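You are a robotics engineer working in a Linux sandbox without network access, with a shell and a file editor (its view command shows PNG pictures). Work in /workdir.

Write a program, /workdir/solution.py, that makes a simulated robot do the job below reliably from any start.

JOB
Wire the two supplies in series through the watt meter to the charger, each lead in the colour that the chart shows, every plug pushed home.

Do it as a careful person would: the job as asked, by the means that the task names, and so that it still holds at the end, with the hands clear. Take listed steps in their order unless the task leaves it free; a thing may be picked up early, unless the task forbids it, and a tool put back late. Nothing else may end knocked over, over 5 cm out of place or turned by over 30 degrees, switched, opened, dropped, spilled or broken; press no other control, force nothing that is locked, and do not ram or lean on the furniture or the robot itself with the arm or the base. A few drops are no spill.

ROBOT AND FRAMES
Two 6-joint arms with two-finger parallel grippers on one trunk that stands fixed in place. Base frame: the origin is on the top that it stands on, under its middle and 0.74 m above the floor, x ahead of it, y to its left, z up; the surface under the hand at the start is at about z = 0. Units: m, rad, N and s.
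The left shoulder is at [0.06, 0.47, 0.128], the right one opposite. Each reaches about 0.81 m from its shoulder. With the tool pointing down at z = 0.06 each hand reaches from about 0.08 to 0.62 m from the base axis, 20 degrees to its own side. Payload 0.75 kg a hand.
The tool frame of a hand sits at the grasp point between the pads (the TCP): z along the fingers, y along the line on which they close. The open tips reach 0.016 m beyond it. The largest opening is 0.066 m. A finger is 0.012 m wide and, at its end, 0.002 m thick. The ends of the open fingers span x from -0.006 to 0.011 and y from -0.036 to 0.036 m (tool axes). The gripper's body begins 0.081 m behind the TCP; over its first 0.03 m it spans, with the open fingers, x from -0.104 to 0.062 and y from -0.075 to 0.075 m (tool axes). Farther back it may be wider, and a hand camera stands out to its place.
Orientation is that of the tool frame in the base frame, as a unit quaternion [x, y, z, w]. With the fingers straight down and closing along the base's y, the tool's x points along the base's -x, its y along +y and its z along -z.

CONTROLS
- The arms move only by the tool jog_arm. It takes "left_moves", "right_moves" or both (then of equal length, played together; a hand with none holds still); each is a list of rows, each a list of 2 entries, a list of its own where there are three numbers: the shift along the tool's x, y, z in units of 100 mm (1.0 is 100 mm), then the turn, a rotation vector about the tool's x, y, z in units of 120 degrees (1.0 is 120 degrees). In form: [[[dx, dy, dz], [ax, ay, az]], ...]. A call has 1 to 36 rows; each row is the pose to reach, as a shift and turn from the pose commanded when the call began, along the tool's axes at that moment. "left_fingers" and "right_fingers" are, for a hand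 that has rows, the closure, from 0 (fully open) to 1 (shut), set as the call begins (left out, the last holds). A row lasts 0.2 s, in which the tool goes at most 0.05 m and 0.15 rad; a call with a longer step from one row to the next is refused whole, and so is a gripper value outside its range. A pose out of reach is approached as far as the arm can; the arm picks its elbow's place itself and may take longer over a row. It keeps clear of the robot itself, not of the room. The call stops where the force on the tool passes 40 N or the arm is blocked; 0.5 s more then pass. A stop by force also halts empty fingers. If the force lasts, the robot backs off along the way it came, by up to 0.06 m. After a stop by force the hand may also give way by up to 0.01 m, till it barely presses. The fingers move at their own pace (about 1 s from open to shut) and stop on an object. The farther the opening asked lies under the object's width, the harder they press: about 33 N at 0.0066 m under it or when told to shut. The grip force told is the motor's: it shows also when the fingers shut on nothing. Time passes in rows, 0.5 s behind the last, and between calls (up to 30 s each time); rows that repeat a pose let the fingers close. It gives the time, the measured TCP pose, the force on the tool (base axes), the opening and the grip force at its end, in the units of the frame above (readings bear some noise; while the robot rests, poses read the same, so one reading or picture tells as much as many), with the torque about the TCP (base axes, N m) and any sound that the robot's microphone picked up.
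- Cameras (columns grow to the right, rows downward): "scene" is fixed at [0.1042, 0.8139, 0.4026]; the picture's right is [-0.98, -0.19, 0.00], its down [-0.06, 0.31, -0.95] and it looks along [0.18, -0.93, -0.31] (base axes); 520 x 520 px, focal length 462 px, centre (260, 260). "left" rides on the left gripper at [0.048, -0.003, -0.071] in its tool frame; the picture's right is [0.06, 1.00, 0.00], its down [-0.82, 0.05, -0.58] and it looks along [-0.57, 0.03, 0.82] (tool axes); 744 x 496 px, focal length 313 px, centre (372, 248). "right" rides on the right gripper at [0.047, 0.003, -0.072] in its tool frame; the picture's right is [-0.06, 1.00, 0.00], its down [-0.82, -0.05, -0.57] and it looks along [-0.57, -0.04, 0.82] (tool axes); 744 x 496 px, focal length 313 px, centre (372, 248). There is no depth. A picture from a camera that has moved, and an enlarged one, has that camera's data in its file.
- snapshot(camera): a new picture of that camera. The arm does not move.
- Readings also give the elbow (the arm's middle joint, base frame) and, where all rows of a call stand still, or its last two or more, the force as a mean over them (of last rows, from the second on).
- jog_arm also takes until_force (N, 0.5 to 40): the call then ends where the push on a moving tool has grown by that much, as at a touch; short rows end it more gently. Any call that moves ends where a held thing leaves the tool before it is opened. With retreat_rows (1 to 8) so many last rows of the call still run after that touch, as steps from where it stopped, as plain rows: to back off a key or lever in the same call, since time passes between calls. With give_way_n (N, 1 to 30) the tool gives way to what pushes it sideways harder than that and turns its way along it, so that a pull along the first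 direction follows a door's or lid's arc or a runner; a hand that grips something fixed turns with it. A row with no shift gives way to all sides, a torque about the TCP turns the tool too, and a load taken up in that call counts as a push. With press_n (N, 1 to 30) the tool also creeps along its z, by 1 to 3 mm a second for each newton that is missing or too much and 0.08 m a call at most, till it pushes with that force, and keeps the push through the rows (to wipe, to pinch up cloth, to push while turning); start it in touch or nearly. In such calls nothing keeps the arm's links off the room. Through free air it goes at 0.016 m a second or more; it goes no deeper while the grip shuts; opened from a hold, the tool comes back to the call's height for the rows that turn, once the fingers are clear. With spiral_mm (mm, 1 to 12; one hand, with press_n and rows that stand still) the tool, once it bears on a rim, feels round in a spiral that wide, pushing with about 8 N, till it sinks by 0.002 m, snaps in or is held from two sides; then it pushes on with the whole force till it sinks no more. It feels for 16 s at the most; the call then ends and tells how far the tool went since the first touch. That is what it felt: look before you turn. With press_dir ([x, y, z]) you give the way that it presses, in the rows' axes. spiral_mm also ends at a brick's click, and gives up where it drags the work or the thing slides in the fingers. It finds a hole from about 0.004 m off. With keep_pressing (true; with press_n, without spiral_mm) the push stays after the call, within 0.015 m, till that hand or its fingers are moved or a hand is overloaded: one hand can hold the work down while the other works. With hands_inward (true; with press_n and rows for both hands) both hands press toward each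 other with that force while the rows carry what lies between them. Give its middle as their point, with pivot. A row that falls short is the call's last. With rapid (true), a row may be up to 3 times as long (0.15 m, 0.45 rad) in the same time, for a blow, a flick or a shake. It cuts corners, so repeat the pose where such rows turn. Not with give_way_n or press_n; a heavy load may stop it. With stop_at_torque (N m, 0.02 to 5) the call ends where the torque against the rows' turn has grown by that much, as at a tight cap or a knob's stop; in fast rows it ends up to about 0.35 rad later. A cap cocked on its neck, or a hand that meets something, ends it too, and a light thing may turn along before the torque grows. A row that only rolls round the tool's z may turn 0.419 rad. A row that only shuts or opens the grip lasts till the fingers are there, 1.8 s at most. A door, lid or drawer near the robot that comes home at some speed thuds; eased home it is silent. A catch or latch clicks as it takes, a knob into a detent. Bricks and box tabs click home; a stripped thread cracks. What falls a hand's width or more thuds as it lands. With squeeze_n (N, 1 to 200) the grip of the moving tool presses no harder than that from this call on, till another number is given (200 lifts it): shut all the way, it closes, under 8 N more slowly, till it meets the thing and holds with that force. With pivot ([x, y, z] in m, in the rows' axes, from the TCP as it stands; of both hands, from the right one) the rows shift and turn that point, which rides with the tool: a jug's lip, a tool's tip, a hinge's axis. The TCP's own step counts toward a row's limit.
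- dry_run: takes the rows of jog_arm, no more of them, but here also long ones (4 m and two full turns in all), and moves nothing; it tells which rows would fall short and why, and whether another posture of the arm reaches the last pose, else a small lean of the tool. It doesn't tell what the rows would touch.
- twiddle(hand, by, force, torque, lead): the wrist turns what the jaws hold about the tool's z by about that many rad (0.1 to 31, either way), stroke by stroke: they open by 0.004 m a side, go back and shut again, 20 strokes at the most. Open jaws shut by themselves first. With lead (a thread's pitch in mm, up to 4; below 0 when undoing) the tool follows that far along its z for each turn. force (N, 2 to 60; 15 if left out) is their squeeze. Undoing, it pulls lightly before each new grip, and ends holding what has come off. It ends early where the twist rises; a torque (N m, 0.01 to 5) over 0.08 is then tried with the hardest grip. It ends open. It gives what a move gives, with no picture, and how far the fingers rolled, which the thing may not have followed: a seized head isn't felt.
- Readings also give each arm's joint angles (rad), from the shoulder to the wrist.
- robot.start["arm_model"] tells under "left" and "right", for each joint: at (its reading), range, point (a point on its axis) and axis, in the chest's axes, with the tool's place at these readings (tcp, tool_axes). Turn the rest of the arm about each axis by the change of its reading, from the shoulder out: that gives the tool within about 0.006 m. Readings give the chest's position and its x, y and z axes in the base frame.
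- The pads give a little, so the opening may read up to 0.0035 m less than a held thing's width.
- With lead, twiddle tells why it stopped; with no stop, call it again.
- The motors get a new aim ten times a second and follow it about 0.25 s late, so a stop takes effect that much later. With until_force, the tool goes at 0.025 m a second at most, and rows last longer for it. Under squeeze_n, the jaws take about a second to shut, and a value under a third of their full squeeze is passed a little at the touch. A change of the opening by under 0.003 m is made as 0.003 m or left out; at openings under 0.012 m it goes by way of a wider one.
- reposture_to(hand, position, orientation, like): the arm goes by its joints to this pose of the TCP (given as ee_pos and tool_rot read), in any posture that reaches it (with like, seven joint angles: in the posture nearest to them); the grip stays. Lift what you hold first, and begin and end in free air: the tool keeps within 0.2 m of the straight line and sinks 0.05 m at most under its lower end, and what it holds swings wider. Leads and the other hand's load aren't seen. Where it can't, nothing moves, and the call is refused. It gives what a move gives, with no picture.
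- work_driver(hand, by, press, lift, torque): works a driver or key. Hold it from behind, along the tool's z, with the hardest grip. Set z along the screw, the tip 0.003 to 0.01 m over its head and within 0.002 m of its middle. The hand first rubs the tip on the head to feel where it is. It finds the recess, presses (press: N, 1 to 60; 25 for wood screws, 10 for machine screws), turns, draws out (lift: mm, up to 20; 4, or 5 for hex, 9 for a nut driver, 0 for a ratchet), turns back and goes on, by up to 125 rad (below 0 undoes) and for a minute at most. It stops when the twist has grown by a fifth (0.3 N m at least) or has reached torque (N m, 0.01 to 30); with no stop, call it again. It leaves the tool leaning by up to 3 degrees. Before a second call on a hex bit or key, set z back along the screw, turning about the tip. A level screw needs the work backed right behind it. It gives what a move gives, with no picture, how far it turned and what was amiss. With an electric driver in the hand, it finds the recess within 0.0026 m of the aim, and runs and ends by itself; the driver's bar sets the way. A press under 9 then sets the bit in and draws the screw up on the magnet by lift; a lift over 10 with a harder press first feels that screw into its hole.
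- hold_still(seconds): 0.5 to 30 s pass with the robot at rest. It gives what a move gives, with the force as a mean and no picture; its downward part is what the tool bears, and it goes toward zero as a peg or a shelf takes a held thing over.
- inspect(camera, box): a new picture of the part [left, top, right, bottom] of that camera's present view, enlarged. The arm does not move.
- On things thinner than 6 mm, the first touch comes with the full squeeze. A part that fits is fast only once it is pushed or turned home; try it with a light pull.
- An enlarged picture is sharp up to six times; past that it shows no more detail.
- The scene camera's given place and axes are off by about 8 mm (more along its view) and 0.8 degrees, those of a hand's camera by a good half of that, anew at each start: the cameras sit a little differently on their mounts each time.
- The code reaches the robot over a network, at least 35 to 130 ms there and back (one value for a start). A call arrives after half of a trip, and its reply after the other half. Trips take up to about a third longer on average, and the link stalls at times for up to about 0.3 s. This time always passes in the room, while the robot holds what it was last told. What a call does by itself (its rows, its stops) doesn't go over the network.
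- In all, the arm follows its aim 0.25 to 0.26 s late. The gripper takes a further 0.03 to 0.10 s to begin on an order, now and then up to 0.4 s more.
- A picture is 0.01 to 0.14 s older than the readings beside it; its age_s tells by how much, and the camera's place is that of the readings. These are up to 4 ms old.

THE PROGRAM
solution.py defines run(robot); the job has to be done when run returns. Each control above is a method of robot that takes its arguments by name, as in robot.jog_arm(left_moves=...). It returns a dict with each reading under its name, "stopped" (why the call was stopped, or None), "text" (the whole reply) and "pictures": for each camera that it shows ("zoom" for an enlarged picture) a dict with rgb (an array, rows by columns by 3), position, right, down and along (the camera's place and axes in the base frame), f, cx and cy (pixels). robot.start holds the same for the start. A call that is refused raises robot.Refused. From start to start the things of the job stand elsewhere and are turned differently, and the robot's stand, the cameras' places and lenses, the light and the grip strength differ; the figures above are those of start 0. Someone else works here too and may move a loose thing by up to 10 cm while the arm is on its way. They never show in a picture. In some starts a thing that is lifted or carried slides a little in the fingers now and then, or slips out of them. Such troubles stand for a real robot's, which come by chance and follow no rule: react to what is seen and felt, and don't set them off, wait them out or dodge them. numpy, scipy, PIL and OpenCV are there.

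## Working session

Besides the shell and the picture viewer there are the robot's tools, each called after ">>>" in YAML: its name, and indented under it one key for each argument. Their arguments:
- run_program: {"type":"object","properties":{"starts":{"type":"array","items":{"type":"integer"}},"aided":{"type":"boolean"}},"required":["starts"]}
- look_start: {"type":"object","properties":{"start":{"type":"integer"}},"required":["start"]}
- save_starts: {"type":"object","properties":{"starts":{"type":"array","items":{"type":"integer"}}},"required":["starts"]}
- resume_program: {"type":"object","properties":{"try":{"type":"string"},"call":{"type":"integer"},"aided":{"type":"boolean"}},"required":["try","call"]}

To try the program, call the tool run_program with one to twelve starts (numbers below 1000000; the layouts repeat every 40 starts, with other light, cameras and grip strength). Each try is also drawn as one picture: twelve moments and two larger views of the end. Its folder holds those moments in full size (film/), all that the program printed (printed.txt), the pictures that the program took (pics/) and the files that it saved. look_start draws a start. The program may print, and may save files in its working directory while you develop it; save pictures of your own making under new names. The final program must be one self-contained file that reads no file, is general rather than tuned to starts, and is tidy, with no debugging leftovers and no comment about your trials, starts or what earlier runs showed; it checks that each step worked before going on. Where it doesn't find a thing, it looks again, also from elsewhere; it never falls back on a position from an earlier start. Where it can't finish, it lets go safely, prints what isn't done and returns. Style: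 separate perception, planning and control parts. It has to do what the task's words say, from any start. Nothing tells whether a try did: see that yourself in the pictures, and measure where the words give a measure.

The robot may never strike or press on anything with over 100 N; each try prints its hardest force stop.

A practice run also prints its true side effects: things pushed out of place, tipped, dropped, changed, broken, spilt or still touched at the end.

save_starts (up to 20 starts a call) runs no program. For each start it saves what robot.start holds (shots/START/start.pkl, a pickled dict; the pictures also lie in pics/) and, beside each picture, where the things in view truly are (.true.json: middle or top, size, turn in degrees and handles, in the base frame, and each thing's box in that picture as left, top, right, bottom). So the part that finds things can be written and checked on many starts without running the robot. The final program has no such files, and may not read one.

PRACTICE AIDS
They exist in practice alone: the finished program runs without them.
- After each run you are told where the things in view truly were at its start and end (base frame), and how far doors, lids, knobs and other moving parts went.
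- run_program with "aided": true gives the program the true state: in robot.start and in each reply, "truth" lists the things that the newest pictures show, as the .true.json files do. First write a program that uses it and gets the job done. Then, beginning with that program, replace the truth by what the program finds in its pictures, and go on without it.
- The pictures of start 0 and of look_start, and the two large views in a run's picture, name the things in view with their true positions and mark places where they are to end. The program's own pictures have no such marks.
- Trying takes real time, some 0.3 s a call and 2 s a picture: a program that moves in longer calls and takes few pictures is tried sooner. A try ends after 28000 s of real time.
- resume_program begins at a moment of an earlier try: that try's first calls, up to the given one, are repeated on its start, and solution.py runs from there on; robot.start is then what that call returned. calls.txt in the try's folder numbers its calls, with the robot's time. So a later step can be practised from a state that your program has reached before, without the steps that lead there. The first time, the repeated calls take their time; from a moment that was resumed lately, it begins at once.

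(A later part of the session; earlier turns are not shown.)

```bash
cd /workdir && cat src/k_plan.py
```

```text
# ======================================================================================
# Planning
# ======================================================================================

BEGUN_COST, BURIED_COST, DRAG_COST, LIFT_COST = -6.0, 8.0, 1.5, 1.0
NESTED_COST, NEIGHBOUR_COST, FAR_COST = 0.5, 2.0, 12.0
SPRING_BACK = 0.012  # How much less than its cable a dragged plug moves.
LAYING_LENGTH = 0.16  # How far the hand draws back while it lowers a hanging lead onto the mat.
GRIP_POINT = FINGERTIP - [4.5 * MM, 0, 4.5 * MM]  # The spot between the pads that a plug's axis passes.


@dataclass
class Grip:
    """A way to hold a plug: how far behind its front, the hand's angles to it, and the opening before.

    `floor` is the lowest that the fingertips go.
    """
    behind: float = 22 * MM
    pitch: float = 15 * DEG
    roll: float = 0.0
    yaw: float = 0.0
    opening: float = 0.028
    floor: float = 0.5 * MM

    @property
    def awkwardness(self):
        return (abs(self.behind - Grip.behind) / 0.03 + abs(self.pitch - Grip.pitch) + 2 * abs(self.roll)
                + 2 * abs(self.yaw) + (Grip.opening - self.opening) / 0.04)

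    def tool(self, plug):
        """The tool's pose for a plug at this pose, which may be rolled or a little tipped."""
        tip = np.arcsin(plug.R[2, 0])
        axes = hand_axes(plug.yaw + self.yaw, self.pitch + (tip if abs(tip) > 12 * DEG else 0), self.roll)
        tool = Pose(plug([-self.behind, 0, 0]) - axes @ GRIP_POINT, axes)
        lowest = tool(FINGERTIP + np.outer([-1, 1], [0, self.opening / 2, 0]))[:, 2].min()
        return tool.shifted([0, 0, max(0.0, self.floor - lowest)])


GRIPS = sorted((Grip(behind * MM, pitch * DEG, roll * DEG, yaw * DEG, opening)
                for behind, pitch in ((19, 15), (22, 15), (25, 15), (15, 27), (19, 27), (22, 27), (25, 27))
                for roll, yaw in ((0, 0), (-12, 0), (12, 0), (0, -12), (0, 12))
                for opening in (0.028, 0.021)), key=lambda grip: grip.awkwardness)
CABLE_GRIP = Grip(behind=0.0, pitch=0.0, opening=0.02, floor=-0.5 * MM)


@dataclass
class Step:
    """Take a plug and push it into a socket or lay it down at a spot.

    Or take its lead at a place `on_cable` and drag it, or lift it by `lift` and lay it down at a spot.
    `shift` is how the hand slides over the mat once it has gripped.
    """
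    cost: float
    hand: "Hand"
    plug: Plug
    grip: Grip
    socket: str = None
    spot: Pose = None
    on_cable: Pose = None
    shift: np.ndarray = None
    lift: float = 0.0


@functools.lru_cache
def hand_outline(opening):
    """Points on the fingers, the gripper's body and the camera, in the tool's frame."""
    fingers = [[x, side * (opening / 2 + outer * min(0.003 + 0.43 * up, 0.04)), FINGERTIP[2] - up]
               for up in np.arange(0, 0.095, 0.005) for x in (-0.004 - 0.3 * up, FINGERTIP[0] + 0.12 * up)
               for side in (-1, 1) for outer in (0, 0.5, 1)]
    body = [[x, y, -0.081] for x in np.linspace(-0.104, 0.062, 5) for y in np.linspace(-0.075, 0.075, 5)]
    return np.array(fingers + body + [[0.07, y, -0.055] for y in (-0.025, 0.025)])


def box_distances(points, low, high):
    return np.linalg.norm(np.maximum(np.maximum(low - points, points - high), 0), axis=-1)


def clearance(rig, filled, tool, opening):
    """The least distance from the hand to the rig, to the plugs in it and to the robot's feet.

    The hand comes from above, so the room under a plug counts as taken.
    """
    points = tool(hand_outline(opening))
    local = rig.inverse(points)
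    distances = [box_distances(local, [0, -BOX_HALF_WIDTH, 0], [RIG_DEPTH, BOX_HALF_WIDTH, RIG_HEIGHT]),
                 box_distances(local, [-0.004, -RIG_HALF_WIDTH, 0], [RIG_DEPTH, RIG_HALF_WIDTH, 0.014])]
    distances += [box_distances(local - socket_point(name), [-BODY_LENGTH - BOOT_LENGTH, -BODY_HALF, -SOCKET_HEIGHT],
                                [0, BODY_HALF, BODY_HALF]) for name in filled]
    distances += [np.linalg.norm(points[:, :2] - middle, axis=1) - 0.6 * radius for middle, radius in ROBOT_FEET]
    return min(values.min() for values in distances)


def room_from_robot(point):
    """How much nearer to the robot's own body a hand at this point could come."""
    return min(np.linalg.norm(point[:2] - middle) - radius - 0.066 for middle, radius in ROBOT_FEET)


def within(loop, point):
    """From 0 for a point well outside a loop of cable to 1 for one on or inside it, seen from above."""
    depth = cv2.pointPolygonTest(loop[:, :2].astype(np.float32), (float(point[0]), float(point[1])), True)
    return float(np.clip(1 + depth / 0.02, 0, 1))


def hanging_loop(rig, link):
    """Where a link's cable hangs once both its plugs are in, seen from above."""
    left, right = (socket_point(name)[1] for name in link)
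    turn, depth = np.linspace(0, np.pi, 40), min(0.205 - 0.38 * (left - right), 0.158)
    across = (left + right + (left - right) * np.cos(turn)) / 2
    return rig(np.column_stack([-depth * np.abs(np.sin(turn)) ** 0.7, across, 0 * turn]))


def hooking_cost(link, other):
    """How bad it is if the lead for the other link gets hooked in this link's loop.

    From a loop that hangs far from its own sockets, a hooked lead doesn't reach them.
    """
    left, right, other_left, other_right = (socket_point(name)[1] for name in link + other)
    if right < other_right and other_left < left:
        return NESTED_COST
    return NEIGHBOUR_COST if max(right - other_left, other_right - left) < 0.07 else FAR_COST


def between_pads(plug):
    """Where shutting fingers put a plug that lies at this pose in the tool's frame."""
    along = unit(plug.R[:, 0] * [1, 0, 1])
    return Pose(plug.p * [1, 0, 1], np.column_stack([along, [0, 1, 0], np.cross(along, [0, 1, 0])]))


def upright(held):
    """A held plug's pose in the tool's frame, rolled about its axis to lie square to the pads."""
    along = held.R[:, 0]
    across = unit([0, 1, 0] - along * along[1])
    return Pose(held.p, np.column_stack([along, across, np.cross(along, across)]))


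def before_socket(rig, name, gap, height=0.0):
    """A plug's pose with its pin's tip `gap` before a socket's mouth."""
    return rig @ Pose(socket_point(name) + [-PIN_LENGTH - gap, 0, height])


class Planner:
    """Chooses the next step. It remembers the grips that didn't work and the colours that were dragged or lifted."""

    def __init__(self, hands):
        self.hands, self.missed, self.dragged, self.lifted = hands, [], [], []

    def next_step(self, bench):
        """The cheapest step. None if there is none."""
        steps = []
        for link, lead in bench.leads.items():
            for plug in (plug for plug in lead if not plug.socket):
                for step in self.steps_with(bench, link, plug):
                    step.cost += self.link_cost(bench, link) + 3 * max(0.0, 1.0 - plug.score)
                    steps.append(step)
        step = min(steps, key=lambda step: step.cost, default=None)
        if step and not step.on_cable:
            step.shift = self.way_back(bench, step)
        return step

    def way_back(self, bench, step):
        """How a gripped plug can slide backwards, so that its pin hooks no cable when it is lifted."""
        tool, back = step.grip.tool(step.plug.pose), -unit(step.plug.pose.R[:, 0] * [1, 1, 0])
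        for length in (0.03, 0.02, 0.01):
            end, tail = tool.shifted(length * back), bench.rig.inverse(step.plug.tail + length * back)
            hand_free = clearance(bench.rig, bench.seated, end, 2 * BODY_HALF) > 4 * MM
            plug_free = tail[0] < -0.01 or abs(tail[1]) > RIG_HALF_WIDTH + 0.01
            if hand_free and plug_free and room_from_robot(end.p) > 0.015 and self.comes_down_on(step.hand, end):
                return length * back
        return np.zeros(3)

    def steps_with(self, bench, link, plug):
        """The steps that a loose plug allows. It is dragged only where it is hard to take.

        A lead that lies under a loose one would hook that, so it had better be lifted clear first.
        """
        steps, onward, over = [], [], bench.cables_over(plug)
        loops = [(hooking_cost(other, link), cable) for other, cable in over.items() if bench.leads[other][0].socket]
        for hand in self.hands:
            cost, grip = self.best_grip(bench, hand, plug)
            sockets = [name for name in link if grip and name not in bench.seated]
            for socket in sockets:
                step = self.step_to(bench, hand, plug, grip, socket, link)
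                if step:
                    onward.append(step.cost + sum(self.tangling(bench, plug, mate, socket, link)
                                                  for mate in bench.leads[link] if mate is not plug))
                    way = np.linspace(plug.middle, before_socket(bench.rig, socket, 0.03).p, 80)
                    crossings = [1 + hooking * within(loop, plug.middle)
                                 for hooking, loop in loops if passes(way, loop, 4 * MM)]
                    step.cost = onward[-1] + cost + max(crossings, default=0.0)
                    steps.append(step)
        dragging = DRAG_COST + 0.6 * self.dragged.count(plug.colour)
        if min((step.cost for step in steps), default=np.inf) > min(onward, default=0.0) + dragging:
            step = self.drag(bench, plug, bench.leads[link], loops)
            if step:
                step.cost += min(onward, default=1.0) + dragging
                steps.append(step)
        buried = len(over) > len(loops)
        for step in steps:
            step.cost += BURIED_COST * buried
        if over and [mate.socket for mate in bench.leads[link]] == [None, None] and plug is bench.leads[link][0]:
            for step in filter(None, (self.lift_clear(bench, hand, link) for hand in self.hands)):
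                step.cost += LIFT_COST + 3 * (not buried) + 6 * self.lifted.count(plug.colour)
                steps.append(step)
        return steps

    @staticmethod
    def link_cost(bench, link):
        """A cost for the other leads' plugs that this link's cable will hang round.

        A link that is begun comes first, unless a plug that belongs far away has to be taken out of its loop.
        """
        loop, begun = hanging_loop(bench.rig, link), any(plug.socket for plug in bench.leads[link])
        covered = [(hooking_cost(link, other), within(loop, plug.middle))
                   for other, lead in bench.leads.items() if other != link for plug in lead if not plug.socket]
        return BEGUN_COST * begun + sum(cost * share for cost, share in covered if cost == FAR_COST or not begun)

    @staticmethod
    def tangling(bench, plug, mate, socket, link):
        """A cost for taking a lead's first plug towards its mate or across it."""
        if mate.socket:
            return 0.0
        side = 1 if plug.middle[1] > mate.middle[1] else -1
        spread = side * (bench.rig(socket_point(socket))[1] - mate.middle[1])
        return 10 * np.clip(0.08 - spread, 0, 0.15) + 1.5 * ((socket == link[0]) != (side > 0))

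    def best_grip(self, bench, hand, plug):
        """The cost of the best grip that this hand can reach, and that grip."""
        best, anchored = (np.inf, None), bench.anchored(plug)
        for grip in GRIPS if hand.near(plug.middle) else []:
            if grip.awkwardness >= best[0]:
                break
            cost = grip.awkwardness + self.hindrance(bench, plug.mat, anchored, plug.pose, grip)
            cost += 3 * plug.mat.clutter(plug.pose, patch(np.linspace(-60, 0, 21), [0, 3]), but=plug.colour)
            if cost < best[0] and self.comes_down_on(hand, grip.tool(plug.pose)):
                best = (cost, grip)
        return best

    @staticmethod
    def comes_down_on(hand, tool):
        return hand.reaches(tool, tool.shifted([0, 0, 0.07]))

    def hindrance(self, bench, mat, anchored, place, grip, half_width=BODY_HALF):
        """A cost for what the hand would hit, come down on or shut in when it grips at a place."""
        tool = grip.tool(place)
        room = clearance(bench.rig, bench.seated, tool, grip.opening)
        if room < 2 * MM:
            return np.inf
        half = grip.opening / 2
        swept = patch(np.arange(-6, 7, 3) - grip.behind / MM, np.arange(half_width / MM + 4.5, half / MM + 4.6, 1.5))
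        between = box_distances(tool.inverse(anchored), [-0.008, -half, -0.08], [0.012, half, 0.02])
        repeats = sum(0.3 * (np.linalg.norm(tool.p - other.p) < 0.02)
                      + 0.8 * np.exp(-(np.linalg.norm(tool.twist_from(other) * np.repeat([1, 0.02], 3)) / 0.004) ** 2)
                      for other in self.missed)
        shut_in = np.interp(between.min(initial=1.0), [0, 2 * MM, 8 * MM], [10, 4.5, 0])
        cramped = 2 * max(0.0, 1 - room / 0.012) ** 2 + 50 * max(0.0, 0.02 - room_from_robot(tool.p))
        return 10 * mat.clutter(place, swept) + shut_in + cramped + repeats

    def cost_after(self, bench, plug, shift, anchored, loops):
        """How hard a plug will be to take once it has slid by so much."""
        middle = plug.middle + shift
        hindrance = self.hindrance(bench, plug.mat, anchored, plug.pose.shifted(shift), Grip())
        return (2 * np.linalg.norm(shift) + 0.5 * hindrance
                + 0.75 * max((hooking * within(loop, middle) for hooking, loop in loops), default=0.0)
                + 30 * max(0.0, 0.04 - room_from_robot(middle)) + 30 * max(0.0, 0.15 - middle[0]))

    def cable_holds(self, bench, plug, indices):
        """Places to take a plug's cable at, each with its index, its cost and the anchored cables besides."""
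        cable, anchored = bench.cable(plug, plug.mat), bench.anchored(plug)
        for index, way in itertools.product(indices, (1, -1)):
            if index + 2 < len(cable) and cable[index, 2] < 0.018:
                along = way * (cable[index - 2] - cable[index + 2])
                place = Pose.flat(*cable[index, :2], np.arctan2(along[1], along[0]), CABLE_RADIUS)
                others = anchored[cdist(anchored, cable[:index + 8]).min(1) > 4 * MM]
                cost = self.hindrance(bench, plug.mat, others, place, CABLE_GRIP, CABLE_RADIUS)
                if np.isfinite(cost):
                    yield place, index, cost + 0.1 * abs(place.yaw), others

    def drag(self, bench, plug, lead, loops):
        """The step that drags a plug into the open by its cable. None if there is none."""
        cable, anchored = bench.cable(plug, plug.mat), bench.anchored(plug)
        shifts = [length * np.array([np.cos(turn), np.sin(turn), 0])
                  for length in (0.045, 0.07, 0.095, 0.12) for turn in np.arange(0, 360, 30) * DEG]
        after = [self.cost_after(bench, plug, shift - SPRING_BACK * unit(shift), anchored, loops) for shift in shifts]
        steps = []
        for place, index, taking, others in self.cable_holds(bench, plug, range(3, 38, 2)):
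            towards = unit(cable[index - 2] - cable[index + 2])
            for shift, cost in zip(shifts, after):
                taut = any(np.linalg.norm(place.p + shift - mate.tail) > CABLE_LENGTH - index * CABLE_STEP - 0.03
                           for mate in lead if mate.socket)
                if not taut and not passes(np.linspace(place.p, place.p + shift, 30), others, 6 * MM):
                    cost += taking + 0.02 * index + 0.5 * (1 + unit(shift) @ towards) ** 2
                    steps += [Step(cost + 0.2 * (hand.sign * place.p[1] < 0), hand, plug, CABLE_GRIP,
                                   on_cable=place, shift=shift)
                              for hand in self.hands if hand.near(place.p) and np.isfinite(cost)]
        for step in sorted(steps, key=lambda step: step.cost)[:150]:
            tool = CABLE_GRIP.tool(step.on_cable)
            end = tool.shifted(step.shift)
            if (clearance(bench.rig, bench.seated, end, 0.01) > 0.01
                    and self.comes_down_on(step.hand, end) and self.comes_down_on(step.hand, tool)):
                return step
        return None

    def lift_clear(self, bench, hand, link):
        """The step that lifts a loose lead till it hangs free, and lays it down on top. None if there is none."""
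        plug = bench.leads[link][0]
        others = np.vstack([bench.lead_points(lead) for other, lead in bench.leads.items() if lead and other != link])
        steps = []
        for place, index, cost, _ in self.cable_holds(bench, plug, range(13, 47, 2)):
            longer_end = CABLE_LENGTH / 2 + abs(index * CABLE_STEP - CABLE_LENGTH / 2)
            cost += 10 * (longer_end - CABLE_LENGTH / 2) + 4 * passes(place.p[None], others, 0.012)
            if hand.near(place.p) and hand.sign * place.p[1] > -0.08:
                steps.append(Step(cost, hand, plug, CABLE_GRIP, on_cable=place, lift=longer_end + 0.09))
        for step in sorted(steps, key=lambda step: step.cost):
            tool = CABLE_GRIP.tool(step.on_cable)
            if hand.reaches(tool, tool.shifted([0, 0, step.lift])):
                return self.with_spot_for_lead(bench, step, link, others)
        return None

    @staticmethod
    def with_spot_for_lead(bench, step, link, others):
        """Complete a step by the spot where the hand lays a hanging lead down, its plugs towards the panel."""
        rig, hand = bench.rig, step.hand
        turn = Pose.flat(0, 0, np.copysign(np.pi / 2, step.on_cable.yaw))

        def cost(spot):
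            plugs = cdist(spot(corners((0.13, 0.16, 0.19), (-0.04, 0.04), (0.0,)))[:, :2], others[:, :2]).min(1)
            cables = spot(corners(np.arange(0.0, 0.13, 0.01), (-0.04, 0.0, 0.04), (0.0,)))
            aside = abs(rig.inverse(spot.p)[1] - np.mean([socket_point(name)[1] for name in link]))
            return (2 * np.clip(1 - plugs / 0.035, 0, 1).mean() + 0.4 * passes(cables, others, 0.01)
                    + passes(spot.p[None], others, 0.02) + 2 * aside)

        spots = [rig @ Pose([x, y, CABLE_RADIUS]) for x in (-0.22, -0.24, -0.26) for y in np.arange(-0.32, 0.33, 0.02)]
        for spot in sorted((spot for spot in spots if hand.sign * spot.p[1] > -0.08), key=cost):
            tool = CABLE_GRIP.tool(spot @ turn)
            above = tool.shifted(LAYING_LENGTH * rig.R[:, 0] + [0, 0, step.lift])
            if room_from_robot(tool.p) > 0.01 and hand.reaches(tool, above):
                step.spot, step.cost = spot @ turn, step.cost + cost(spot)
                return step
        return None

    @staticmethod
    def serves(bench, hand, socket):
        """Whether a hand can push a plug into this socket, with some reach to spare."""
        plugs = before_socket(bench.rig, socket, -0.035), before_socket(bench.rig, socket, 0.03, 0.06)
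        return hand.reaches(*(Grip().tool(plug).shifted([0, -0.008 * hand.sign, 0]) for plug in plugs))

    def hand_for(self, rig, socket):
        """The hand on a socket's side."""
        return max(self.hands, key=lambda hand: hand.sign * rig(socket_point(socket))[1])

    def step_to(self, bench, hand, plug, grip, socket, link):
        """The step that brings a plug to a socket, or else to where the other hand can take it over."""
        if self.serves(bench, hand, socket):
            stretch = max(0.0, 0.05 - hand.sign * bench.rig(socket_point(socket))[1])
            return Step(2 * stretch, hand, plug, grip, socket=socket)
        spots = [Pose.flat(x, y, bench.rig.yaw, BODY_HALF) for x in bench.rig.p[0] - np.arange(0.06, 0.2, 0.015)
                 for y in -hand.sign * np.arange(-0.02, 0.07, 0.01)]
        anchors = [bench.seated[name].tail for name in link if name in bench.seated]

        def cost(spot):
            clutter = bench.map_over(spot.p).clutter(spot, patch(np.arange(-45, 20, 4), [0, 4, 8, 12, 16, 20]))
            return (8 * clutter + 3 * abs(spot.p[0] - bench.rig.p[0] + 0.1) + 3 * hand.sign * spot.p[1]
                    + sum(30 * max(0.0, np.linalg.norm(spot.p - anchor) - 0.2) for anchor in anchors))

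        for spot in sorted(spots, key=cost):
            tool = Grip().tool(spot)
            if all(other.reaches(tool, tool.shifted([0, -0.01 * other.sign, 0.07])) for other in self.hands):
                return Step(1.0 + cost(spot), hand, plug, grip, spot=spot)
        return None

    @staticmethod
    def brace(rig, helper, socket):
        """Where the idle hand can press the rig down, near this socket but clear of the other hand."""
        for y, height in sorted(RIG_TOPS, key=lambda top: helper.sign * top[0]):
            axes = hand_axes(rig.yaw, 20 * DEG, -helper.sign * 25 * DEG)
            tool = Pose(rig([0.016, y, height + 0.004]) - axes @ [0, 0, FINGERTIP[2]], axes)
            if helper.sign * (y - socket_point(socket)[1]) > 0.155 and helper.reaches(tool, tool.shifted([0, 0, 0.08])):
                return tool
        return None
```

```bash
cd /workdir && cat src/p_job.py
```

```text
# ======================================================================================
# Control: the job
# ======================================================================================

MOST_STEPS = 80
FAILED_FITS = (ValueError, IndexError, cv2.error)  # What a fit to a picture that shows too little can raise.
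CARRY_HEIGHT = 0.075
HOLD_FORCE, ROCKING_FORCE = 27.0, 30.0
FIRST_PUSHES, LATER_PUSHES = np.arange(10, 36, 2.5), (10, 17, 22, 26, 42)
# A plug that is seen farther off the panel is not home: one that was heard to snap in, and any other.
SNAPPED_GAP, UNSNAPPED_GAP = 2.3 * MM, 1.0 * MM
PLUG_BOX = corners((-0.05, 0.03), (-0.025, 0.025), (0.0,))
SOCKET_BOX = corners((0.0,), (-0.035, 0.035), (-0.014, 0.014))


class Job:
    """The whole job.

    `filled` are the sockets with a plug, `snapped` those where it was heard to snap in, `standing`
    gives the gaps of those that are not home, and `unchecked` were worked on since they were last seen.
    """

    def __init__(self, robot):
        self.robot, start = Link(robot), robot.start
        chest = Pose(start["chest position"], np.array(start["chest axes"]).T)
        self.calibration = Calibration({side: Chain(start["arm_model"][side], chest) for side in SIDES})
        self.hands = [Hand(self.robot, side, self.calibration) for side in SIDES]
        self.links = customary_colours()
        self.lookout, self.planner = Lookout(self.hands, self.calibration), Planner(self.hands)
        self.filled, self.snapped, self.standing, self.unchecked = set(), set(), {}, set()
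        self.mended, self.misread = [], []

    @property
    def rig(self):
        return self.calibration.rig

    @property
    def to_mend(self):
        return [name for name in self.standing if self.mended.count(name) < (2 if name in self.snapped else 5)]

    def colour_for(self, socket):
        return next(colour for link, colour in self.links.items() if socket in link)

    def run(self):
        """Do the job, step by step. True if a last look finds every plug home."""
        if not any(self.attempt(self.lookout.calibrate) for _ in range(3)):
            return False
        if not self.attempt(self.take_colours):
            print("The chart could not be read; the leads get the customary colours.")
        for _ in range(MOST_STEPS):
            if self.unchecked:
                self.attempt(self.check, [self.unchecked.pop()])
            elif self.to_mend:
                self.attempt(self.mend, self.to_mend[0])
            elif len(self.filled) < len(SOCKETS):
                self.attempt(self.take_step)
            elif self.attempt(self.check_all) and len(self.filled) == len(SOCKETS) and not self.to_mend:
                return not self.standing
        return False

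    def attempt(self, action, *arguments):
        """Do something, then clear the hands whether it worked or not. True if it worked."""
        try:
            action(*arguments)
            return True
        except (Setback, *FAILED_FITS) as setback:
            note("SETBACK", setback, "" if isinstance(setback, Setback) else __import__("traceback").format_exc())
            print(f"Setback: {setback}.")
            return False
        finally:
            for hand in self.hands:
                self.clear(hand)

    def clear(self, hand):
        """Let go and take a hand up and away."""
        for back in () if hand.parked else (0.0, 0.02, 0.05):
            try:
                if hand.opening < 0.018:
                    hand.arm.grip(0.024)
                if back:
                    hand.go(hand.pose.shifted([-back, 0, 0.01]), speed=0.01)
                return self.lookout.park(hand)
            except Setback as setback:
                note("SETBACK in clear", setback)
                print(f"Setback while clearing the hand: {setback}.")

    def helper_of(self, hand):
        return next(other for other in self.hands if other is not hand)

    # ---- Looking ----

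    def take_colours(self):
        colours = self.lookout.read_chart()
        if colours is None:
            raise Setback("the chart was not made out")
        self.links = colours

    def survey(self):
        """Map the mat from above, and from other places as long as plugs are missing."""
        maps = []
        for shift in ((0, 0, 0), (0.05, 0.05, 0), (-0.05, -0.04, -0.03)):
            maps += [self.lookout.mat_map(hand, shift) for hand in self.hands]
            bench = Bench(maps, self.rig, self.links, self.filled, self.misread)
            note("bench", bench.sure, " ".join("%s%.2f" % (p.colour[0], p.score) for p in bench.loose), bench=bench)
            if bench.sure:
                break
        return bench

    def check(self, sockets):
        """Look at neighbouring sockets and bring the record of them up to date.

        A socket that shows neither a plug nor its bare rim is looked at again from the side.
        If it still doesn't, a snap that was heard there counts.
        """
        hand = self.planner.hand_for(self.rig, sockets[0])
        self.clear(self.helper_of(hand))
        for aside in (0.0, 0.02, -0.02):
            view, fix = self.lookout.look_at_sockets(hand, np.mean([socket_point(name)[1] for name in sockets]) + aside)
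            gaps = {name: plug_gap(view, fix.camera, name, self.colour_for(name)) for name in sockets}
            unclear = {name for name in sockets if gaps[name] is None and fix.support.get(name, 0) < 0.75}
            if not unclear:
                break
        gaps.update(dict.fromkeys(unclear & self.snapped, 0.0))
        for name, gap in gaps.items():
            self.standing.pop(name, None)
            self.filled.discard(name)
            if gap is None:
                self.snapped.discard(name)
            else:
                self.filled.add(name)
                if gap > (SNAPPED_GAP if name in self.snapped else UNSNAPPED_GAP):
                    self.standing[name] = gap
            note("state", name, name in self.filled, self.standing.get(name))

    def check_all(self):
        names = list(SOCKETS)
        for pair in zip(names[::2], names[1::2]):
            self.check(pair)

    # ---- Moving leads ----

    def take_step(self):
        bench = self.survey()
        step = self.planner.next_step(bench)
        if step is None:
            self.misread.clear()
            self.planner.missed.clear()
            self.check_all()
            raise Setback("no loose plug is in sight and within reach")
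        note("STEP", step.hand.side, step.plug.colour, step.plug.middle[:2] * 1000, round(step.plug.pose.yaw / DEG), step.socket or (step.lift and "lift%s%s%.2f" % ((step.on_cable.p[:2] * 1000).round(), (step.spot.p[:2] * 1000).round(), step.lift)) or (step.spot and "spot%s" % (step.spot.p[:2] * 1000).round()) or "drag%s%s" % ((step.on_cable.p[:2] * 1000).round(), (step.shift[:2] * 1000).round()), "cost %.2f" % step.cost, [round(v) for v in (step.grip.behind / MM, step.grip.pitch / DEG, step.grip.roll / DEG, step.grip.yaw / DEG, step.grip.opening / MM)], bench=bench)
        tool = step.grip.tool(step.on_cable or step.plug.pose)
        self.planner.missed.append(tool)
        step.hand.go(tool.shifted([0, 0, 0.13]), tool.shifted([0, 0, 0.07]), speed=0.046)
        if step.lift:
            self.lift_clear(step)
        elif step.on_cable:
            self.drag(step)
        else:
            self.move_plug(step)

    def move_plug(self, step):
        """Take a plug to its socket or spot. If that fails, lay it back where it was."""
        held = self.pick(step)
        taken_at = step.hand.pose
        try:
            if step.socket:
                self.unchecked.add(step.socket)
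                self.plug_in(step.hand, step.plug.colour, held, step.socket)
            else:
                self.lay_down(step.hand, step.spot @ upright(held).inverse)
        except Setback:
            note("failed", __import__("sys").exc_info()[1])
            if 0.009 < step.hand.opening < 0.016:
                self.lay_down(step.hand, taken_at)
            raise
        self.planner.missed.pop()
        if step.socket:
            self.planner.dragged.clear()
            self.planner.lifted.clear()

    def come_down(self, hand, tool, height, opening):
        if clearance(self.rig, self.filled, tool, opening) == 0:
            raise Setback("there is no room for the fingers")
        hand.go(tool.shifted([0, 0, height + 0.015]), tool.shifted([0, 0, height]), speed=0.012, opening=opening)
        note("miss", (hand.pose.p - tool.p - [0, 0, height]) * 1000)

    @staticmethod
    def shut_on_plug(hand):
        hand.arm.grip(0.0)
        note("opening", hand.opening)
        if abs(hand.opening - 0.012) > 0.0022:
            raise Setback("the fingers didn't shut on the plug alone")

    def pick(self, step):
        """Grip a plug on the mat and slide it back. Returns its pose in the tool's frame."""
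        hand, plug = step.hand, step.plug
        for height, reach in ((0.022, 0.025), (0.0, 0.005)):
            plug = plug_from_close(hand.look(plug.pose(PLUG_BOX * 1.3)), self.rig, plug, reach)
            if plug is None or plug.opposes(step.plug):
                self.misread.append((step.plug, plug))
                raise Setback("the plug doesn't lie as it was mapped")
            note("plug at", (plug.middle - step.plug.middle) * 1000, rotation_vector(step.plug.pose.R.T @ plug.pose.R) / DEG)
            self.come_down(hand, step.grip.tool(plug.pose), height, step.grip.opening)
        self.lookout.correct_maps(step.plug, plug)
        held = between_pads(hand.pose.inverse @ plug.pose)
        self.shut_on_plug(hand)
        if step.shift.any():
            hand.carry(hand.pose.shifted(step.shift + [0, 0, 3 * MM]))
        return held

    def take_cable(self, step):
        """Grip a cable, which may lie on the mat or hang above it. Returns the tool's pose."""
        hand = step.hand
        place = cable_from_close(hand.look(step.on_cable(PLUG_BOX)), self.rig, step.plug.colour, step.on_cable)
        if place is None:
            raise Setback("the cable is not where it was")
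        self.come_down(hand, step.grip.tool(place), 0.0, step.grip.opening)
        for height in (0.0, 0.011, 0.022, 0.033):
            tool = step.grip.tool(place).shifted([0, 0, height])
            if height:
                hand.arm.grip(step.grip.opening)
                hand.go(tool, speed=0.006)
            hand.arm.grip(0.0)
            note("cable opening", hand.opening)
            if hand.opening > HOLDING:
                return tool
        raise Setback("the fingers didn't catch the cable")

    def drag(self, step):
        """Take a plug's cable and drag the plug into the open. A drag that fails counts twice."""
        self.planner.dragged += 2 * [step.plug.colour]
        tool = self.take_cable(step)
        step.hand.carry(tool.shifted([0, 0, 6 * MM]))
        step.hand.carry(tool.shifted(step.shift + [0, 0, 6 * MM]))
        self.planner.dragged.pop()

    def lift_clear(self, step):
        """Lift a lead by its cable till it hangs free of the others, and lay it down again."""
        hand, start = step.hand, self.take_cable(step)
        if hand.opening > 2 * CABLE_RADIUS:
            raise Setback("the fingers didn't shut on the cable alone")
        self.planner.lifted.append(step.plug.colour)
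        self.lookout.park(self.helper_of(hand), (0, 0.12, 0))
        end, up = step.grip.tool(step.spot), np.array([0, 0, step.lift])
        try:
            hand.carry(start.shifted(up))
            note("lifted", hand.opening, hand.look().side)
            hand.carry(end.shifted(up + LAYING_LENGTH * self.rig.R[:, 0]))
            hand.go(end.shifted([0, 0, 8 * MM]), speed=0.015)
        except Setback:
            note("failed", __import__("sys").exc_info()[1])
            hand.go(start.shifted([0, 0, 8 * MM]), speed=0.015)
            raise

    def bring(self, hand, tool):
        """Lift a held plug and carry it to above a pose of the tool, round the rig's corner if need be."""
        lifted = hand.pose.shifted([0, 0, CARRY_HEIGHT + 5 * MM - hand.pose.p[2]])
        above = tool.shifted([0, 0, lifted.p[2] - tool.p[2]])
        near = [pose.shifted(-self.rig.R[:, 0] * max(0.0, self.rig.inverse(pose.p)[0] + 0.055))
                for pose in (lifted, above)]
        stops = [hand.pose]
        for stop in (lifted, *near, above):
            if np.abs(stop.twist_from(stops[-1])).max() > 4 * MM and (stop is above or hand.reaches(stop)):
                stops.append(stop)
        for stop in stops[1:]:
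            hand.carry(stop)

    def lay_down(self, hand, tool):
        if np.linalg.norm((tool.p - hand.pose.p)[:2]) > 0.01:
            self.bring(hand, tool)
        hand.go(tool.shifted([0, 0, 2 * MM]), speed=0.012)

    # ---- Plugging in ----

    def in_hand(self, view, hand, colour, held):
        held = plug_in_hand(view, colour, held)
        if held is None or hand.opening < 0.009:
            raise Setback("the plug is no longer in the hand")
        note("held", held.p * 1000, np.arctan2(-held.R[2, 0], -held.R[0, 0]) / DEG)
        return held

    def plug_in(self, hand, colour, held, socket):
        """Carry a held plug to its socket, line it up by eye and by touch, and push it home."""
        self.bring(hand, before_socket(self.rig, socket, 0.03) @ upright(held).inverse)
        held = self.in_hand(hand.look((hand.pose @ held)(PLUG_BOX)), hand, colour, held)
        for _ in range(4):
            held, insertion, sight_line = self.line_up(hand, colour, held, socket)
            if insertion.sound(sight_line) and insertion.enter() and self.press_home(insertion, socket, FIRST_PUSHES):
                self.filled.add(socket)
                note("CHECK" if insertion.snapped else "NOSNAP", socket)
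                return hand.arm.grip(0.026)
            note("RETRY")
            insertion.back_out()
        raise Setback("the plug didn't go in")

    def line_up(self, hand, colour, held, socket):
        """Bring a held plug before its socket and see how the two stand to each other.

        Returns the plug's pose in the tool's frame, the insertion and the line of sight.
        """
        for _ in range(3):
            tools = [before_socket(self.rig, socket, gap) @ upright(held).inverse for gap in (0.017, 0.009)]
            if clearance(self.rig, (), tools[1].shifted(self.rig.R[:, 0] * (0.009 + PIN_LENGTH)), 0.012) < 0.5 * MM:
                raise Setback("the plug has turned too far in the fingers")
            hand.go(*tools, speed=0.008)
            tail = (hand.pose @ held)([-0.04, 0, 0])
            view = hand.look(np.vstack([tail, self.rig(socket_point(socket) + SOCKET_BOX)]))
            held, fix = self.in_hand(view, hand, colour, held), self.calibration.locate(view)
            if fix is None or fix.support.get(socket, 0) < 0.4:
                note("no rim", fix and fix.support)
                self.calibration.loosen_rig([5 * MM, 5 * MM, 1 * DEG])
                continue
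            seen = (fix.camera @ hand.mount.inverse @ held).shifted(-socket_point(socket))
            note("tip", seen(PIN_TIP) * 1000, "axis", seen.R[1:, 0] / DEG)
            if np.linalg.norm(seen(PIN_TIP)[1:]) < 4.5 * MM and np.linalg.norm(seen.R[1:, 0]) < 3 * DEG:
                tip = hand.pose @ Pose(held(PIN_TIP))
                square = tip.moved(np.r_[-self.rig.R @ seen(PIN_TIP), self.rig.R @ np.cross(seen.R[:, 0], [1, 0, 0])])
                insertion = Insertion(hand, self.rig.R, held(PIN_TIP), square @ Pose(-held(PIN_TIP)))
                return held, insertion, unit(square.p - view.camera.p)
            self.calibration.learn(view, fix)
        raise Setback("the socket was not made out")

    def press_home(self, insertion, socket, forces):
        """Push a plug along its axis, harder and harder, till it snaps in. False if the socket doesn't hold it.

        Before the push gets hard enough to turn the rig, the other hand holds that down.
        """
        helper, borne = self.helper_of(insertion.hand), 0.0
        turning_force = 10.0 / (abs(socket_point(socket)[1]) + RIG_HALF_WIDTH)
        try:
            for force in forces:
                if insertion.at_end:
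                    break
                if force > turning_force or insertion.depth > PIN_LENGTH:
                    self.hold_rig(helper, socket)
                if not insertion.press(force):
                    break
                borne = force
            for rocking in ROCKINGS:
                if insertion.depth > CLASPED and not insertion.at_end:
                    insertion.rock(min(borne, ROCKING_FORCE), rocking)
            if insertion.snapped:
                self.snapped.add(socket)
            return insertion.snapped or insertion.depth > CLASPED
        finally:
            shift = max(0.0, insertion.depth - PIN_LENGTH)
            insertion.hand.arm.relax()
            self.calibration.loosen_rig(np.array([0.5 * MM, 0.3 * MM, 0.1 * DEG]) * (1 + shift / MM))
            self.free_rig(helper)

    def hold_rig(self, helper, socket):
        """Press the rig onto the mat with the idle hand's fingertips, unless they are there already."""
        tool = helper.parked and self.planner.brace(self.rig, helper, socket)
        if tool:
            helper.go(tool.shifted([0, 0.03 * helper.sign, 0.2]), tool.shifted([0, 0, 0.04]), opening=0.0)
            helper.go(tool.shifted([0, 0, 5 * MM]), speed=0.01)
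            for force in (8, HOLD_FORCE):
                helper.arm.push(helper.arm.angles, helper.arm.droop, FINGERTIP * [0, 0, 1], [0, 0, -force])
                note("hold", self.rig.inverse(helper.pose(FINGERTIP * [0, 0, 1])) * 1000, np.round(helper.arm.told("wrist_force")))

    def free_rig(self, helper):
        if not helper.parked:
            helper.arm.relax()
            self.lookout.park(helper)

    def mend(self, socket):
        """Take hold of a plug that stands off the panel and push it home. If that didn't help, pull it out."""
        note("AGAIN", socket, self.standing[socket])
        in_vain = socket not in self.snapped and self.mended.count(socket) % 2
        self.mended.append(socket)
        self.unchecked.add(socket)
        hand, gap = self.planner.hand_for(self.rig, socket), self.standing[socket]
        plug = before_socket(self.rig, socket, gap - PIN_LENGTH)
        tool = Grip(behind=23 * MM).tool(plug)
        hand.go(tool.shifted([0, 0, 0.1]))
        hand.go(tool.shifted([0, 0, 0.015]), tool, speed=0.012, opening=0.024)
        tip = (hand.pose.inverse @ plug)(PIN_TIP)
        self.shut_on_plug(hand)
        insertion = Insertion(hand, self.rig.R, tip, hand.pose.shifted(self.rig.R[:, 0] * (gap - PIN_LENGTH)))
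        if in_vain:
            self.pull_out(insertion, socket)
        else:
            self.press_home(insertion, socket, LATER_PUSHES)

    def pull_out(self, insertion, socket):
        """Draw a plug out of its socket and lay it on the mat before it."""
        hand, helper = insertion.hand, self.helper_of(insertion.hand)
        try:
            self.hold_rig(helper, socket)
            insertion.back_out()
        finally:
            self.calibration.loosen_rig([2 * MM, 1 * MM, 0.4 * DEG])
            self.free_rig(helper)
        if insertion.depth > 0:
            raise Setback("the plug didn't come out")
        away = insertion.mouth.shifted(-0.05 * self.rig.R[:, 0])
        hand.carry(away)
        self.lay_down(hand, away.shifted([0, 0, BODY_HALF - SOCKET_HEIGHT]))


def run(robot):
    job = Job(robot)
    if job.run():
        print("All five leads are plugged in, and every plug is home.")
        return
    for name in SOCKETS:
        if name not in job.filled or name in job.standing:
            print(f"Not done: the {job.colour_for(name)} plug for {name} is not home.")
    print("The job could not be finished and checked.")
```

```bash
cd /workdir && cat src/h_bench.py && ls runs | tail -20
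```

```text
PLUG_AXIS = np.outer(np.linspace(0, -0.04, 9), [1, 0, 0])
CLEAR_SCORE = 1.05  # A plug that scores less is partly hidden, or is something else.


class Bench:
    """What lies where, from maps of the mat and from the record of the sockets that are filled.

    `leads` gives for each link the plugs of the lead that it has or is to get, the loose ones first.
    `misread` are plugs of earlier maps, each with what a close look found instead, which may be None.
    """

    def __init__(self, maps, rig, links, filled, misread):
        self.maps, self.rig, self.misread = maps, rig, misread
        self.seated = {name: Plug(colour, rig @ Pose(socket_point(name)), 1.0, socket=name)
                       for link, colour in links.items() for name in link if name in filled}
        self.leads = {link: [self.seated[name] for name in link if name in filled] for link in links}
        self.cables, self.sure = {}, True
        for colour in COLOURS:
            open_links = [link for link in links if links[link] == colour and not filled.issuperset(link)]
            begun = {plug: link for link in open_links for plug in self.leads[link]}
            plugs = self.best_plugs(colour, 2 * len(open_links) - len(begun))
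            self.sure &= len(plugs) + len(begun) == 2 * len(open_links) and all(plug.score > 0.7 for plug in plugs)
            fresh = [link for link in open_links if filled.isdisjoint(link)]
            leads = self.pair_up(list(begun) + plugs) if len(open_links) > 1 else [list(begun) + plugs]
            for lead in sorted(filter(None, leads), key=lambda lead: -np.mean([plug.middle[1] for plug in lead])):
                self.leads[begun[lead[0]] if lead[0].socket else fresh.pop(0)] = lead[::-1]

    def best_plugs(self, colour, count):
        """The likeliest loose plugs of a colour, each taken from the map that shows it best."""
        sightings = []
        for mat in self.maps if count else []:
            for plug in find_plugs(mat, colour):
                plug.score -= 0.6 * np.clip(1 - mat.bare_share(plug.middle) / 0.35, 0, 1)
                plug.score -= 0.3 * np.linalg.norm(plug.middle[:2] - mat.eye[:2])
                if 0.55 < plug.score < CLEAR_SCORE:
                    self.weigh_by_cable(plug)
                for mapped, found in self.misread:
                    if mapped.colour == colour and np.linalg.norm(plug.middle - mapped.middle) < 0.012:
                        if found is None:
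                            plug.score -= 0.2
                        elif plug.opposes(found):
                            plug.pose = plug.pose @ END_FOR_END
                if plug.score > 0.5 and not any(
                        other.colour == colour and np.linalg.norm(plug.middle[:2] - mat.apparent(other.middle)) < 0.018
                        for other in self.seated.values()):
                    sightings.append(plug)
        plugs = []
        for plug in sorted(sightings, key=lambda plug: -plug.score):
            distance, same = min(((np.linalg.norm(plug.middle - other.middle), other) for other in plugs
                                  if plug.mat not in other.sightings), key=lambda entry: entry[0], default=(1.0, None))
            if distance > 0.026:
                plugs.append(same := plug)
            same.sightings[plug.mat] = plug
        return plugs[:count]

    def weigh_by_cable(self, plug):
        """Turn a half hidden plug the way that a cable leaves it. Doubt it if one leaves neither end, or both."""
        turned = Plug(plug.colour, plug.pose @ END_FOR_END, plug.score, plug.mat)
        own, other = (self.traces(plug.mat, one, [])[0][0] for one in (plug, turned))
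        note("weigh", plug.colour, plug.middle[:2] * 1000, round(plug.pose.yaw / DEG), plug.score, own, other)
        if other < own - 3:
            plug.pose = turned.pose
        plug.score -= 0.03 * (np.clip(min(own, other) - 5, 0, 8) + np.clip(9 - max(own, other), 0, 6))

    @staticmethod
    def traces(mat, plug, others):
        """The best ways in a map from a plug to each of the others, and last to anywhere."""
        first, *ends = (one.sightings.get(mat, one) for one in [plug] + others)
        ends = [np.r_[mat.apparent(end.tail), end.pose.yaw] for end in ends] + [None]
        return trace_cable(mat, plug.colour, mat.apparent(first.tail), first.pose.yaw + np.pi, ends)

    def cable_costs(self, plug, others):
        """For each of the others, how unlikely it is that one cable joins it to this plug."""
        costs = np.full(len(others), 12.0)
        for mat in self.maps:
            if mat.shows(plug.tail):
                costs = np.minimum(costs, [cost for cost, _ in self.traces(mat, plug, others)[:-1]])
        return costs + [10 * np.linalg.norm(other.tail - plug.tail) for other in others]

    def pair_up(self, plugs):
        """Sort the four plugs of one colour, or those of them that were found, into their two leads."""
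        costs = {}
        for first, plug in enumerate(plugs[:-1]):
            for second, cost in enumerate(self.cable_costs(plug, plugs[first + 1:]), first + 1):
                costs[first, second] = cost + 100 * bool(plugs[second].socket)
        pairings = [((0, 1), (2, 3)), ((0, 2), (1, 3)), ((0, 3), (1, 2))]
        totals = [sum(costs.get(pair, 8.0) for pair in pairs) for pairs in pairings]
        note("pairings", plugs and plugs[0].colour, np.array(totals))
        self.sure &= sorted(totals)[1] > min(totals) + 3
        return [[plugs[index] for index in pair if index < len(plugs)] for pair in pairings[np.argmin(totals)]]

    def cable_in(self, mat, plug):
        """How badly a map shows a plug's cable, and points on it. Near a seated plug it is off the mat."""
        if (mat, plug) not in self.cables:
            mates = [other for lead in self.leads.values() if plug in lead for other in lead if other is not plug]
            *joined, (loose_cost, loose_way) = self.traces(mat, plug, mates)
            cost, way = min(joined + [(loose_cost + 6, loose_way)], key=lambda trace: trace[0])
            lengths = np.arange(len(way)) * CABLE_STEP
            from_socket = np.min([lengths[::order] + (0 if end.socket else 1)
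                                  for end, order in zip([plug] + mates, (1, -1))], 0)
            heights = np.interp(from_socket, [0.02, 0.15], [SOCKET_HEIGHT, CABLE_RADIUS])
            self.cables[mat, plug] = cost, mat.lifted(way, heights)
        return self.cables[mat, plug]

    def cable(self, plug, preferred):
        """Points on a plug's cable from its tail on, by the preferred map unless another shows it better."""
        maps = [mat for mat in self.maps if mat.shows(plug.tail)] or [preferred]
        best = min(maps, key=lambda mat: self.cable_in(mat, plug)[0] - 2 * (mat is preferred))
        return self.cable_in(best, plug)[1]

    def lead_points(self, lead):
        """Points on a lead's cable and plugs."""
        cable = self.cable(lead[0], lead[0].mat or self.map_over(lead[0].middle))
        return np.vstack([cable] + [plug.pose(PLUG_AXIS) for plug in lead])

    def anchored(self, plug):
        """Points on the seated plugs and on their cables, as seen with this plug, short of its own tail."""
        points = [np.zeros((0, 3))] + [other.pose(PLUG_AXIS) for other in self.seated.values()]
        for lead in self.leads.values():
            if lead and lead[-1].socket and np.linalg.norm(lead[-1].middle - plug.middle) < CABLE_LENGTH:
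                points.append(self.cable(lead[-1], plug.mat)[:-12 if plug in lead else None])
        return np.vstack(points)

    def cables_over(self, plug):
        """The cables that lie over a loose plug's own, by their links."""
        mat, cables = plug.mat, {}
        own = mat.apparent(self.cable(plug, mat))
        own = np.vstack([own, (own[1:] + own[:-1]) / 2])
        hidden = mat.sample(mat.share(plug.colour), own) < 0.5
        for link, lead in self.leads.items():
            if len(lead) == 2 and plug not in lead and np.linalg.norm(lead[0].middle - plug.middle) < CABLE_LENGTH:
                cable = self.cable(lead[0], mat)
                if passes(own[hidden | (lead[0].colour == plug.colour)], mat.apparent(cable), 5 * MM):
                    cables[link] = cable
        return cables

    def map_over(self, point):
        return min(self.maps, key=lambda mat: np.linalg.norm(mat.eye[:2] - point[:2]))


def cable_from_close(view, rig, colour, place):
    """A cable's exact place, looked for across its expected one. None if it isn't there."""
    mat = MatMap([view], rig, place.p, (0.06, 0.06))
    offsets = np.arange(-12, 13) * MM
    lines = place(np.stack(np.meshgrid(np.linspace(-0.01, 0.01, 5), offsets, [0.0]), -1)[:, :, 0])
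    shares = ndimage.uniform_filter1d(mat.sample(mat.share(colour), lines[..., :2]).mean(1), 3) - 10 * np.abs(offsets)
    return place @ Pose([0, offsets[shares.argmax()], 0]) if shares.max() > 0.4 else None


def plug_from_close(view, rig, plug, reach):
    """A loose plug's exact pose from a picture taken near by. None if it isn't within `reach`."""
    def best_fit(guesses):
        fixes = []
        for guess in guesses:
            spread = plug_covariance(guess, [6 * MM, 6 * MM, 2.5 * MM], [12 * DEG, 6 * DEG, 12 * DEG])
            fixes.append(fit_plug(view, plug.colour, guess, guess, spread, spans=(4, 3, 2, 1, 0.6, 0.5)))
        note("close fits", [fix and np.round([fix.body, fix.front, fix.pin], 2).tolist() for fix in fixes])
        return max(filter(None, fixes), key=lambda fix: fix.score, default=None)

    near = find_plugs(MatMap([view], rig, plug.middle, (0.06, 0.06)), plug.colour) if reach > 6 * MM else []
    best = best_fit(view.camera.inverse @ other.pose for other in [plug] + near
                    if np.linalg.norm(other.middle - plug.middle) < reach)
    if best and best.pin < 0.6:
        best = best_fit([best.pose, best.pose @ END_FOR_END])
    if best is None or best.score < 0.6:
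        return None
    found = Plug(plug.colour, view.camera @ best.pose, best.score)
    return found if np.linalg.norm(found.middle - plug.middle) < reach + 5 * MM else None


def plug_in_hand(view, colour, held):
    """The pose of a held plug in the tool's frame, starting from where it last was. None if unseen."""
    best, about = None, Pose([-BODY_LENGTH / 2, 0, 0])
    slips = ((0, 0), (0, 0), (-5, 0), (5, 0), (0, -15), (0, 15), (-10, 0), (0, -30), (0, 30))
    for count, (slide, tilt) in enumerate(slips):
        slip = about @ Pose([slide * MM, 0, 0], rotation([0, tilt * DEG, 0])) @ about.inverse
        guess = view.mount.inverse @ held @ slip
        spread = plug_covariance(guess, [4 * MM, 1.5 * MM, 3 * MM], [3 * DEG, 8 * DEG, 2 * DEG])
        fix = fit_plug(view, colour, guess, guess, spread, spans=(3, 2, 1, 0.6, 0.5) if count else (1, 0.6, 0.5))
        if fix and (best is None or fix.score > best.score + 0.03):
            best = fix
        if count and best and best.score > 1.3:
            break
    note("in hand", best and np.round([best.body, best.front, best.pin], 2).tolist())
    return view.mount @ best.pose if best and best.score > 0.5 else None


def plug_gap(view, camera, name, colour):
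    """How far a plug in a socket stands off the panel. None if no such plug is seen there.

    `camera` is the view's pose in the rig's frame.
    """
    fixes = []
    for gap in (0, 5 * MM, 10 * MM):
        guess = camera.inverse @ Pose(socket_point(name) - [gap, 0, 0])
        spread = plug_covariance(guess, [4 * MM, 0.6 * MM, 0.3 * MM], [2 * DEG, 0.7 * DEG, 1.5 * DEG])
        fixes.append(fit_plug(view, colour, guess, guess, spread, spans=(3, 2, 1, 0.6)))
    best = max(filter(None, fixes), key=lambda fix: fix.body, default=None)
    note("gap", name, colour, best and (round(best.body, 2), round(-(camera @ best.pose).p[0] / MM, 1)))
    return -(camera @ best.pose).p[0] if best and best.body > 0.3 else None
035_start241
035_start245
035_start261
035_start265
035_start266
035_start270
035_start273
035_start274
035_start276
035_start277
035_start278
035_start279
036_start281
036_start285
036_start287
036_start301
036_start310
036_start314
036_start316
036_start319
```

```bash
cd /workdir && cat tmp/plan.py; cat mp.py; cat pm.py; grep -n "STEP\|SETBACK\|failed\|NOSNAP\|RETRY\|AGAIN" runs/036_start314/notes.txt | cut -c1-170
```

```text
from dev import *
import io,contextlib
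def show(st): return '%s %s %s %s cost %.2f'%(st.hand.side,st.plug.colour,(st.plug.middle[:2]*1000).round(),st.socket or (st.lift and 'LIFT %s yaw %d -> %s %.2f'%((st.on_cable.p[:2]*1000).round(),st.on_cable.yaw/DEG,(st.spot.p[:2]*1000).round(),st.lift)) or (st.spot and 'spot') or 'drag %s'%(st.shift[:2]*1000).round(),st.cost)
for arg in sys.argv[1:]:
    run,ns=arg.split(':'); run=glob.glob('runs/'+run)[0]
    job,vs,L=load_job(run); ST=pickle.load(open(run+'/states.pkl','rb')); H={h.side:h for h in job.hands}
    for n in (map(int,ns.split(',')) if ns!='all' else [int(f[-7:-4]) for f in sorted(glob.glob(run+'/map*.png'))]):
        with contextlib.redirect_stdout(io.StringIO()):
            st=[s for s in ST if s[0]<=n][-1]; job.calibration.state=st[1]
            V=[H[v.side].placed(v) for v in vs if v.n<=st[0]][-4:]
            maps=[MatMap(V[2*k:2*k+2],job.rig,[0.26,h.sign*0.16],[0.25,0.34]) for k,h in enumerate(job.hands)]
            b=Bench(maps,job.rig,job.links,st[3],[]); t=time.time(); step=job.planner.next_step(b); t=time.time()-t
            over={l[0][-6:]:sorted({o[0][-6:] for p in lead if not p.socket for o in b.cables_over(p)}) for l,lead in b.leads.items()}
        print(run[-3:],n,step and show(step),'%.0fs'%t,{k:v for k,v in over.items() if v},flush=True)
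    del job,vs,L
"""python3 mp.py RUN n1 n2 ... : maps (both halves) stacked two to a row"""
import cv2,glob,sys,numpy as np
run=glob.glob('runs/'+sys.argv[1])[0]; ims=[]
for n in sys.argv[2:]:
    a=cv2.imread(run+'/map%03d.png'%int(n))[60:440]; l,r=a[:,:680],a[:,680:]
    im=np.hstack([l[:,60:500],r[:,180:620]]); cv2.putText(im,n,(5,25),0,.8,(0,0,0),2); cv2.line(im,(440,0),(440,20),(0,0,0)); ims.append(im)
if len(ims)%2: ims.append(ims[0]*0)
cv2.imwrite('tmp/a.png',np.vstack([np.hstack(ims[k:k+2]) for k in range(0,len(ims),2)]))
"""python3 pm.py RUN cols width n... : montage of saved pictures"""
import glob,sys,cv2,numpy as np
run=glob.glob('runs/'+sys.argv[1])[0]; cols=int(sys.argv[2]); W=int(sys.argv[3]); ims=[]
for n in sys.argv[4:]:
    im=cv2.imread(glob.glob(run+'/pics/%03d_*.png'%int(n))[0])[::-1,::-1]
    H=int(W*0.72); s=min(W/im.shape[1],H/im.shape[0]); im=cv2.resize(im,None,fx=s,fy=s,interpolation=cv2.INTER_AREA)
    c=np.zeros((H,W,3),'u1'); c[:im.shape[0],:im.shape[1]]=im[:H,:W]; cv2.putText(c,n,(4,20),0,.7,(0,255,255),2); ims.append(c)
while len(ims)%cols: ims.append(ims[0]*0)
cv2.imwrite('tmp/a.png',np.vstack([np.hstack(ims[i:i+cols]) for i in range(0,len(ims),cols)]))
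29:42 STEP left black [275.5 209.5] -10 meter in - cost 0.03 [22, 15, 0, 0, 28]
72:82 STEP left red [278.0 -33.0] 2 supply 2 + cost 2.33 [22, 15, 0, 0, 28]
198:143 STEP right red [299.5 -192.0] 2 meter out + cost 0.15 [22, 15, 0, 0, 28]
351:203 STEP right red [273.5 -166.0] -62 charger + cost -5.93 [22, 15, 0, 0, 28]
501:256 STEP left red [248.0 10.5] -62 meter in + cost 2.00 [22, 15, 0, 0, 28]
622:308 STEP left black [299.5 269.0] 48 supply 1 - cost 2.03 [22, 15, 0, 0, 28]
664:350 STEP right black [294.5 55.5] -25 charger - cost 0.00 [22, 15, 0, 0, 28]
710:404 STEP left black [251.0 154.0] 75 drag[209.  51.][  60. -104.] cost -3.75 [0, 0, 0, 0, 20]
732:423 STEP left black [343.5 -6.0] 22 meter out - cost -1.43 [25, 27, 12, 0, 21]
740:429 SETBACK the fingers didn't shut on the plug alone 
760:438 STEP right black [343.0 -8.0] 17 drag[218. -38.][-23. -39.] cost -1.07 [0, 0, 0, 0, 20]
781:456 STEP right black [310.0 -14.5] 35 drag[190. -96.][ 39. -23.] cost -0.77 [0, 0, 0, 0, 20]
802:472 STEP left yellow [234.0 74.0] -47 drag[206. 103.][-82.  47.] cost 1.81 [0, 0, 0, 0, 20]
818:490 STEP right black [311.0 -7.5] 40 drag[203. -79.][ 23. -39.] cost -0.28 [0, 0, 0, 0, 20]
833:508 STEP right black [301.0 -15.5] 47 drag[256. -55.][-23. -39.] cost -0.25 [0, 0, 0, 0, 20]
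848:524 STEP left black [297.0 26.0] 50 meter out - cost -5.99 [22, 15, 0, 0, 28]
878:564 STEP left yellow [169.5 124.5] -32 supply 1 + cost 0.14 [22, 15, 0, 0, 28]
907:611 STEP left yellow [179.5 117.0] -97 supply 2 - cost -6.00 [22, 15, 0, 0, 28]
```

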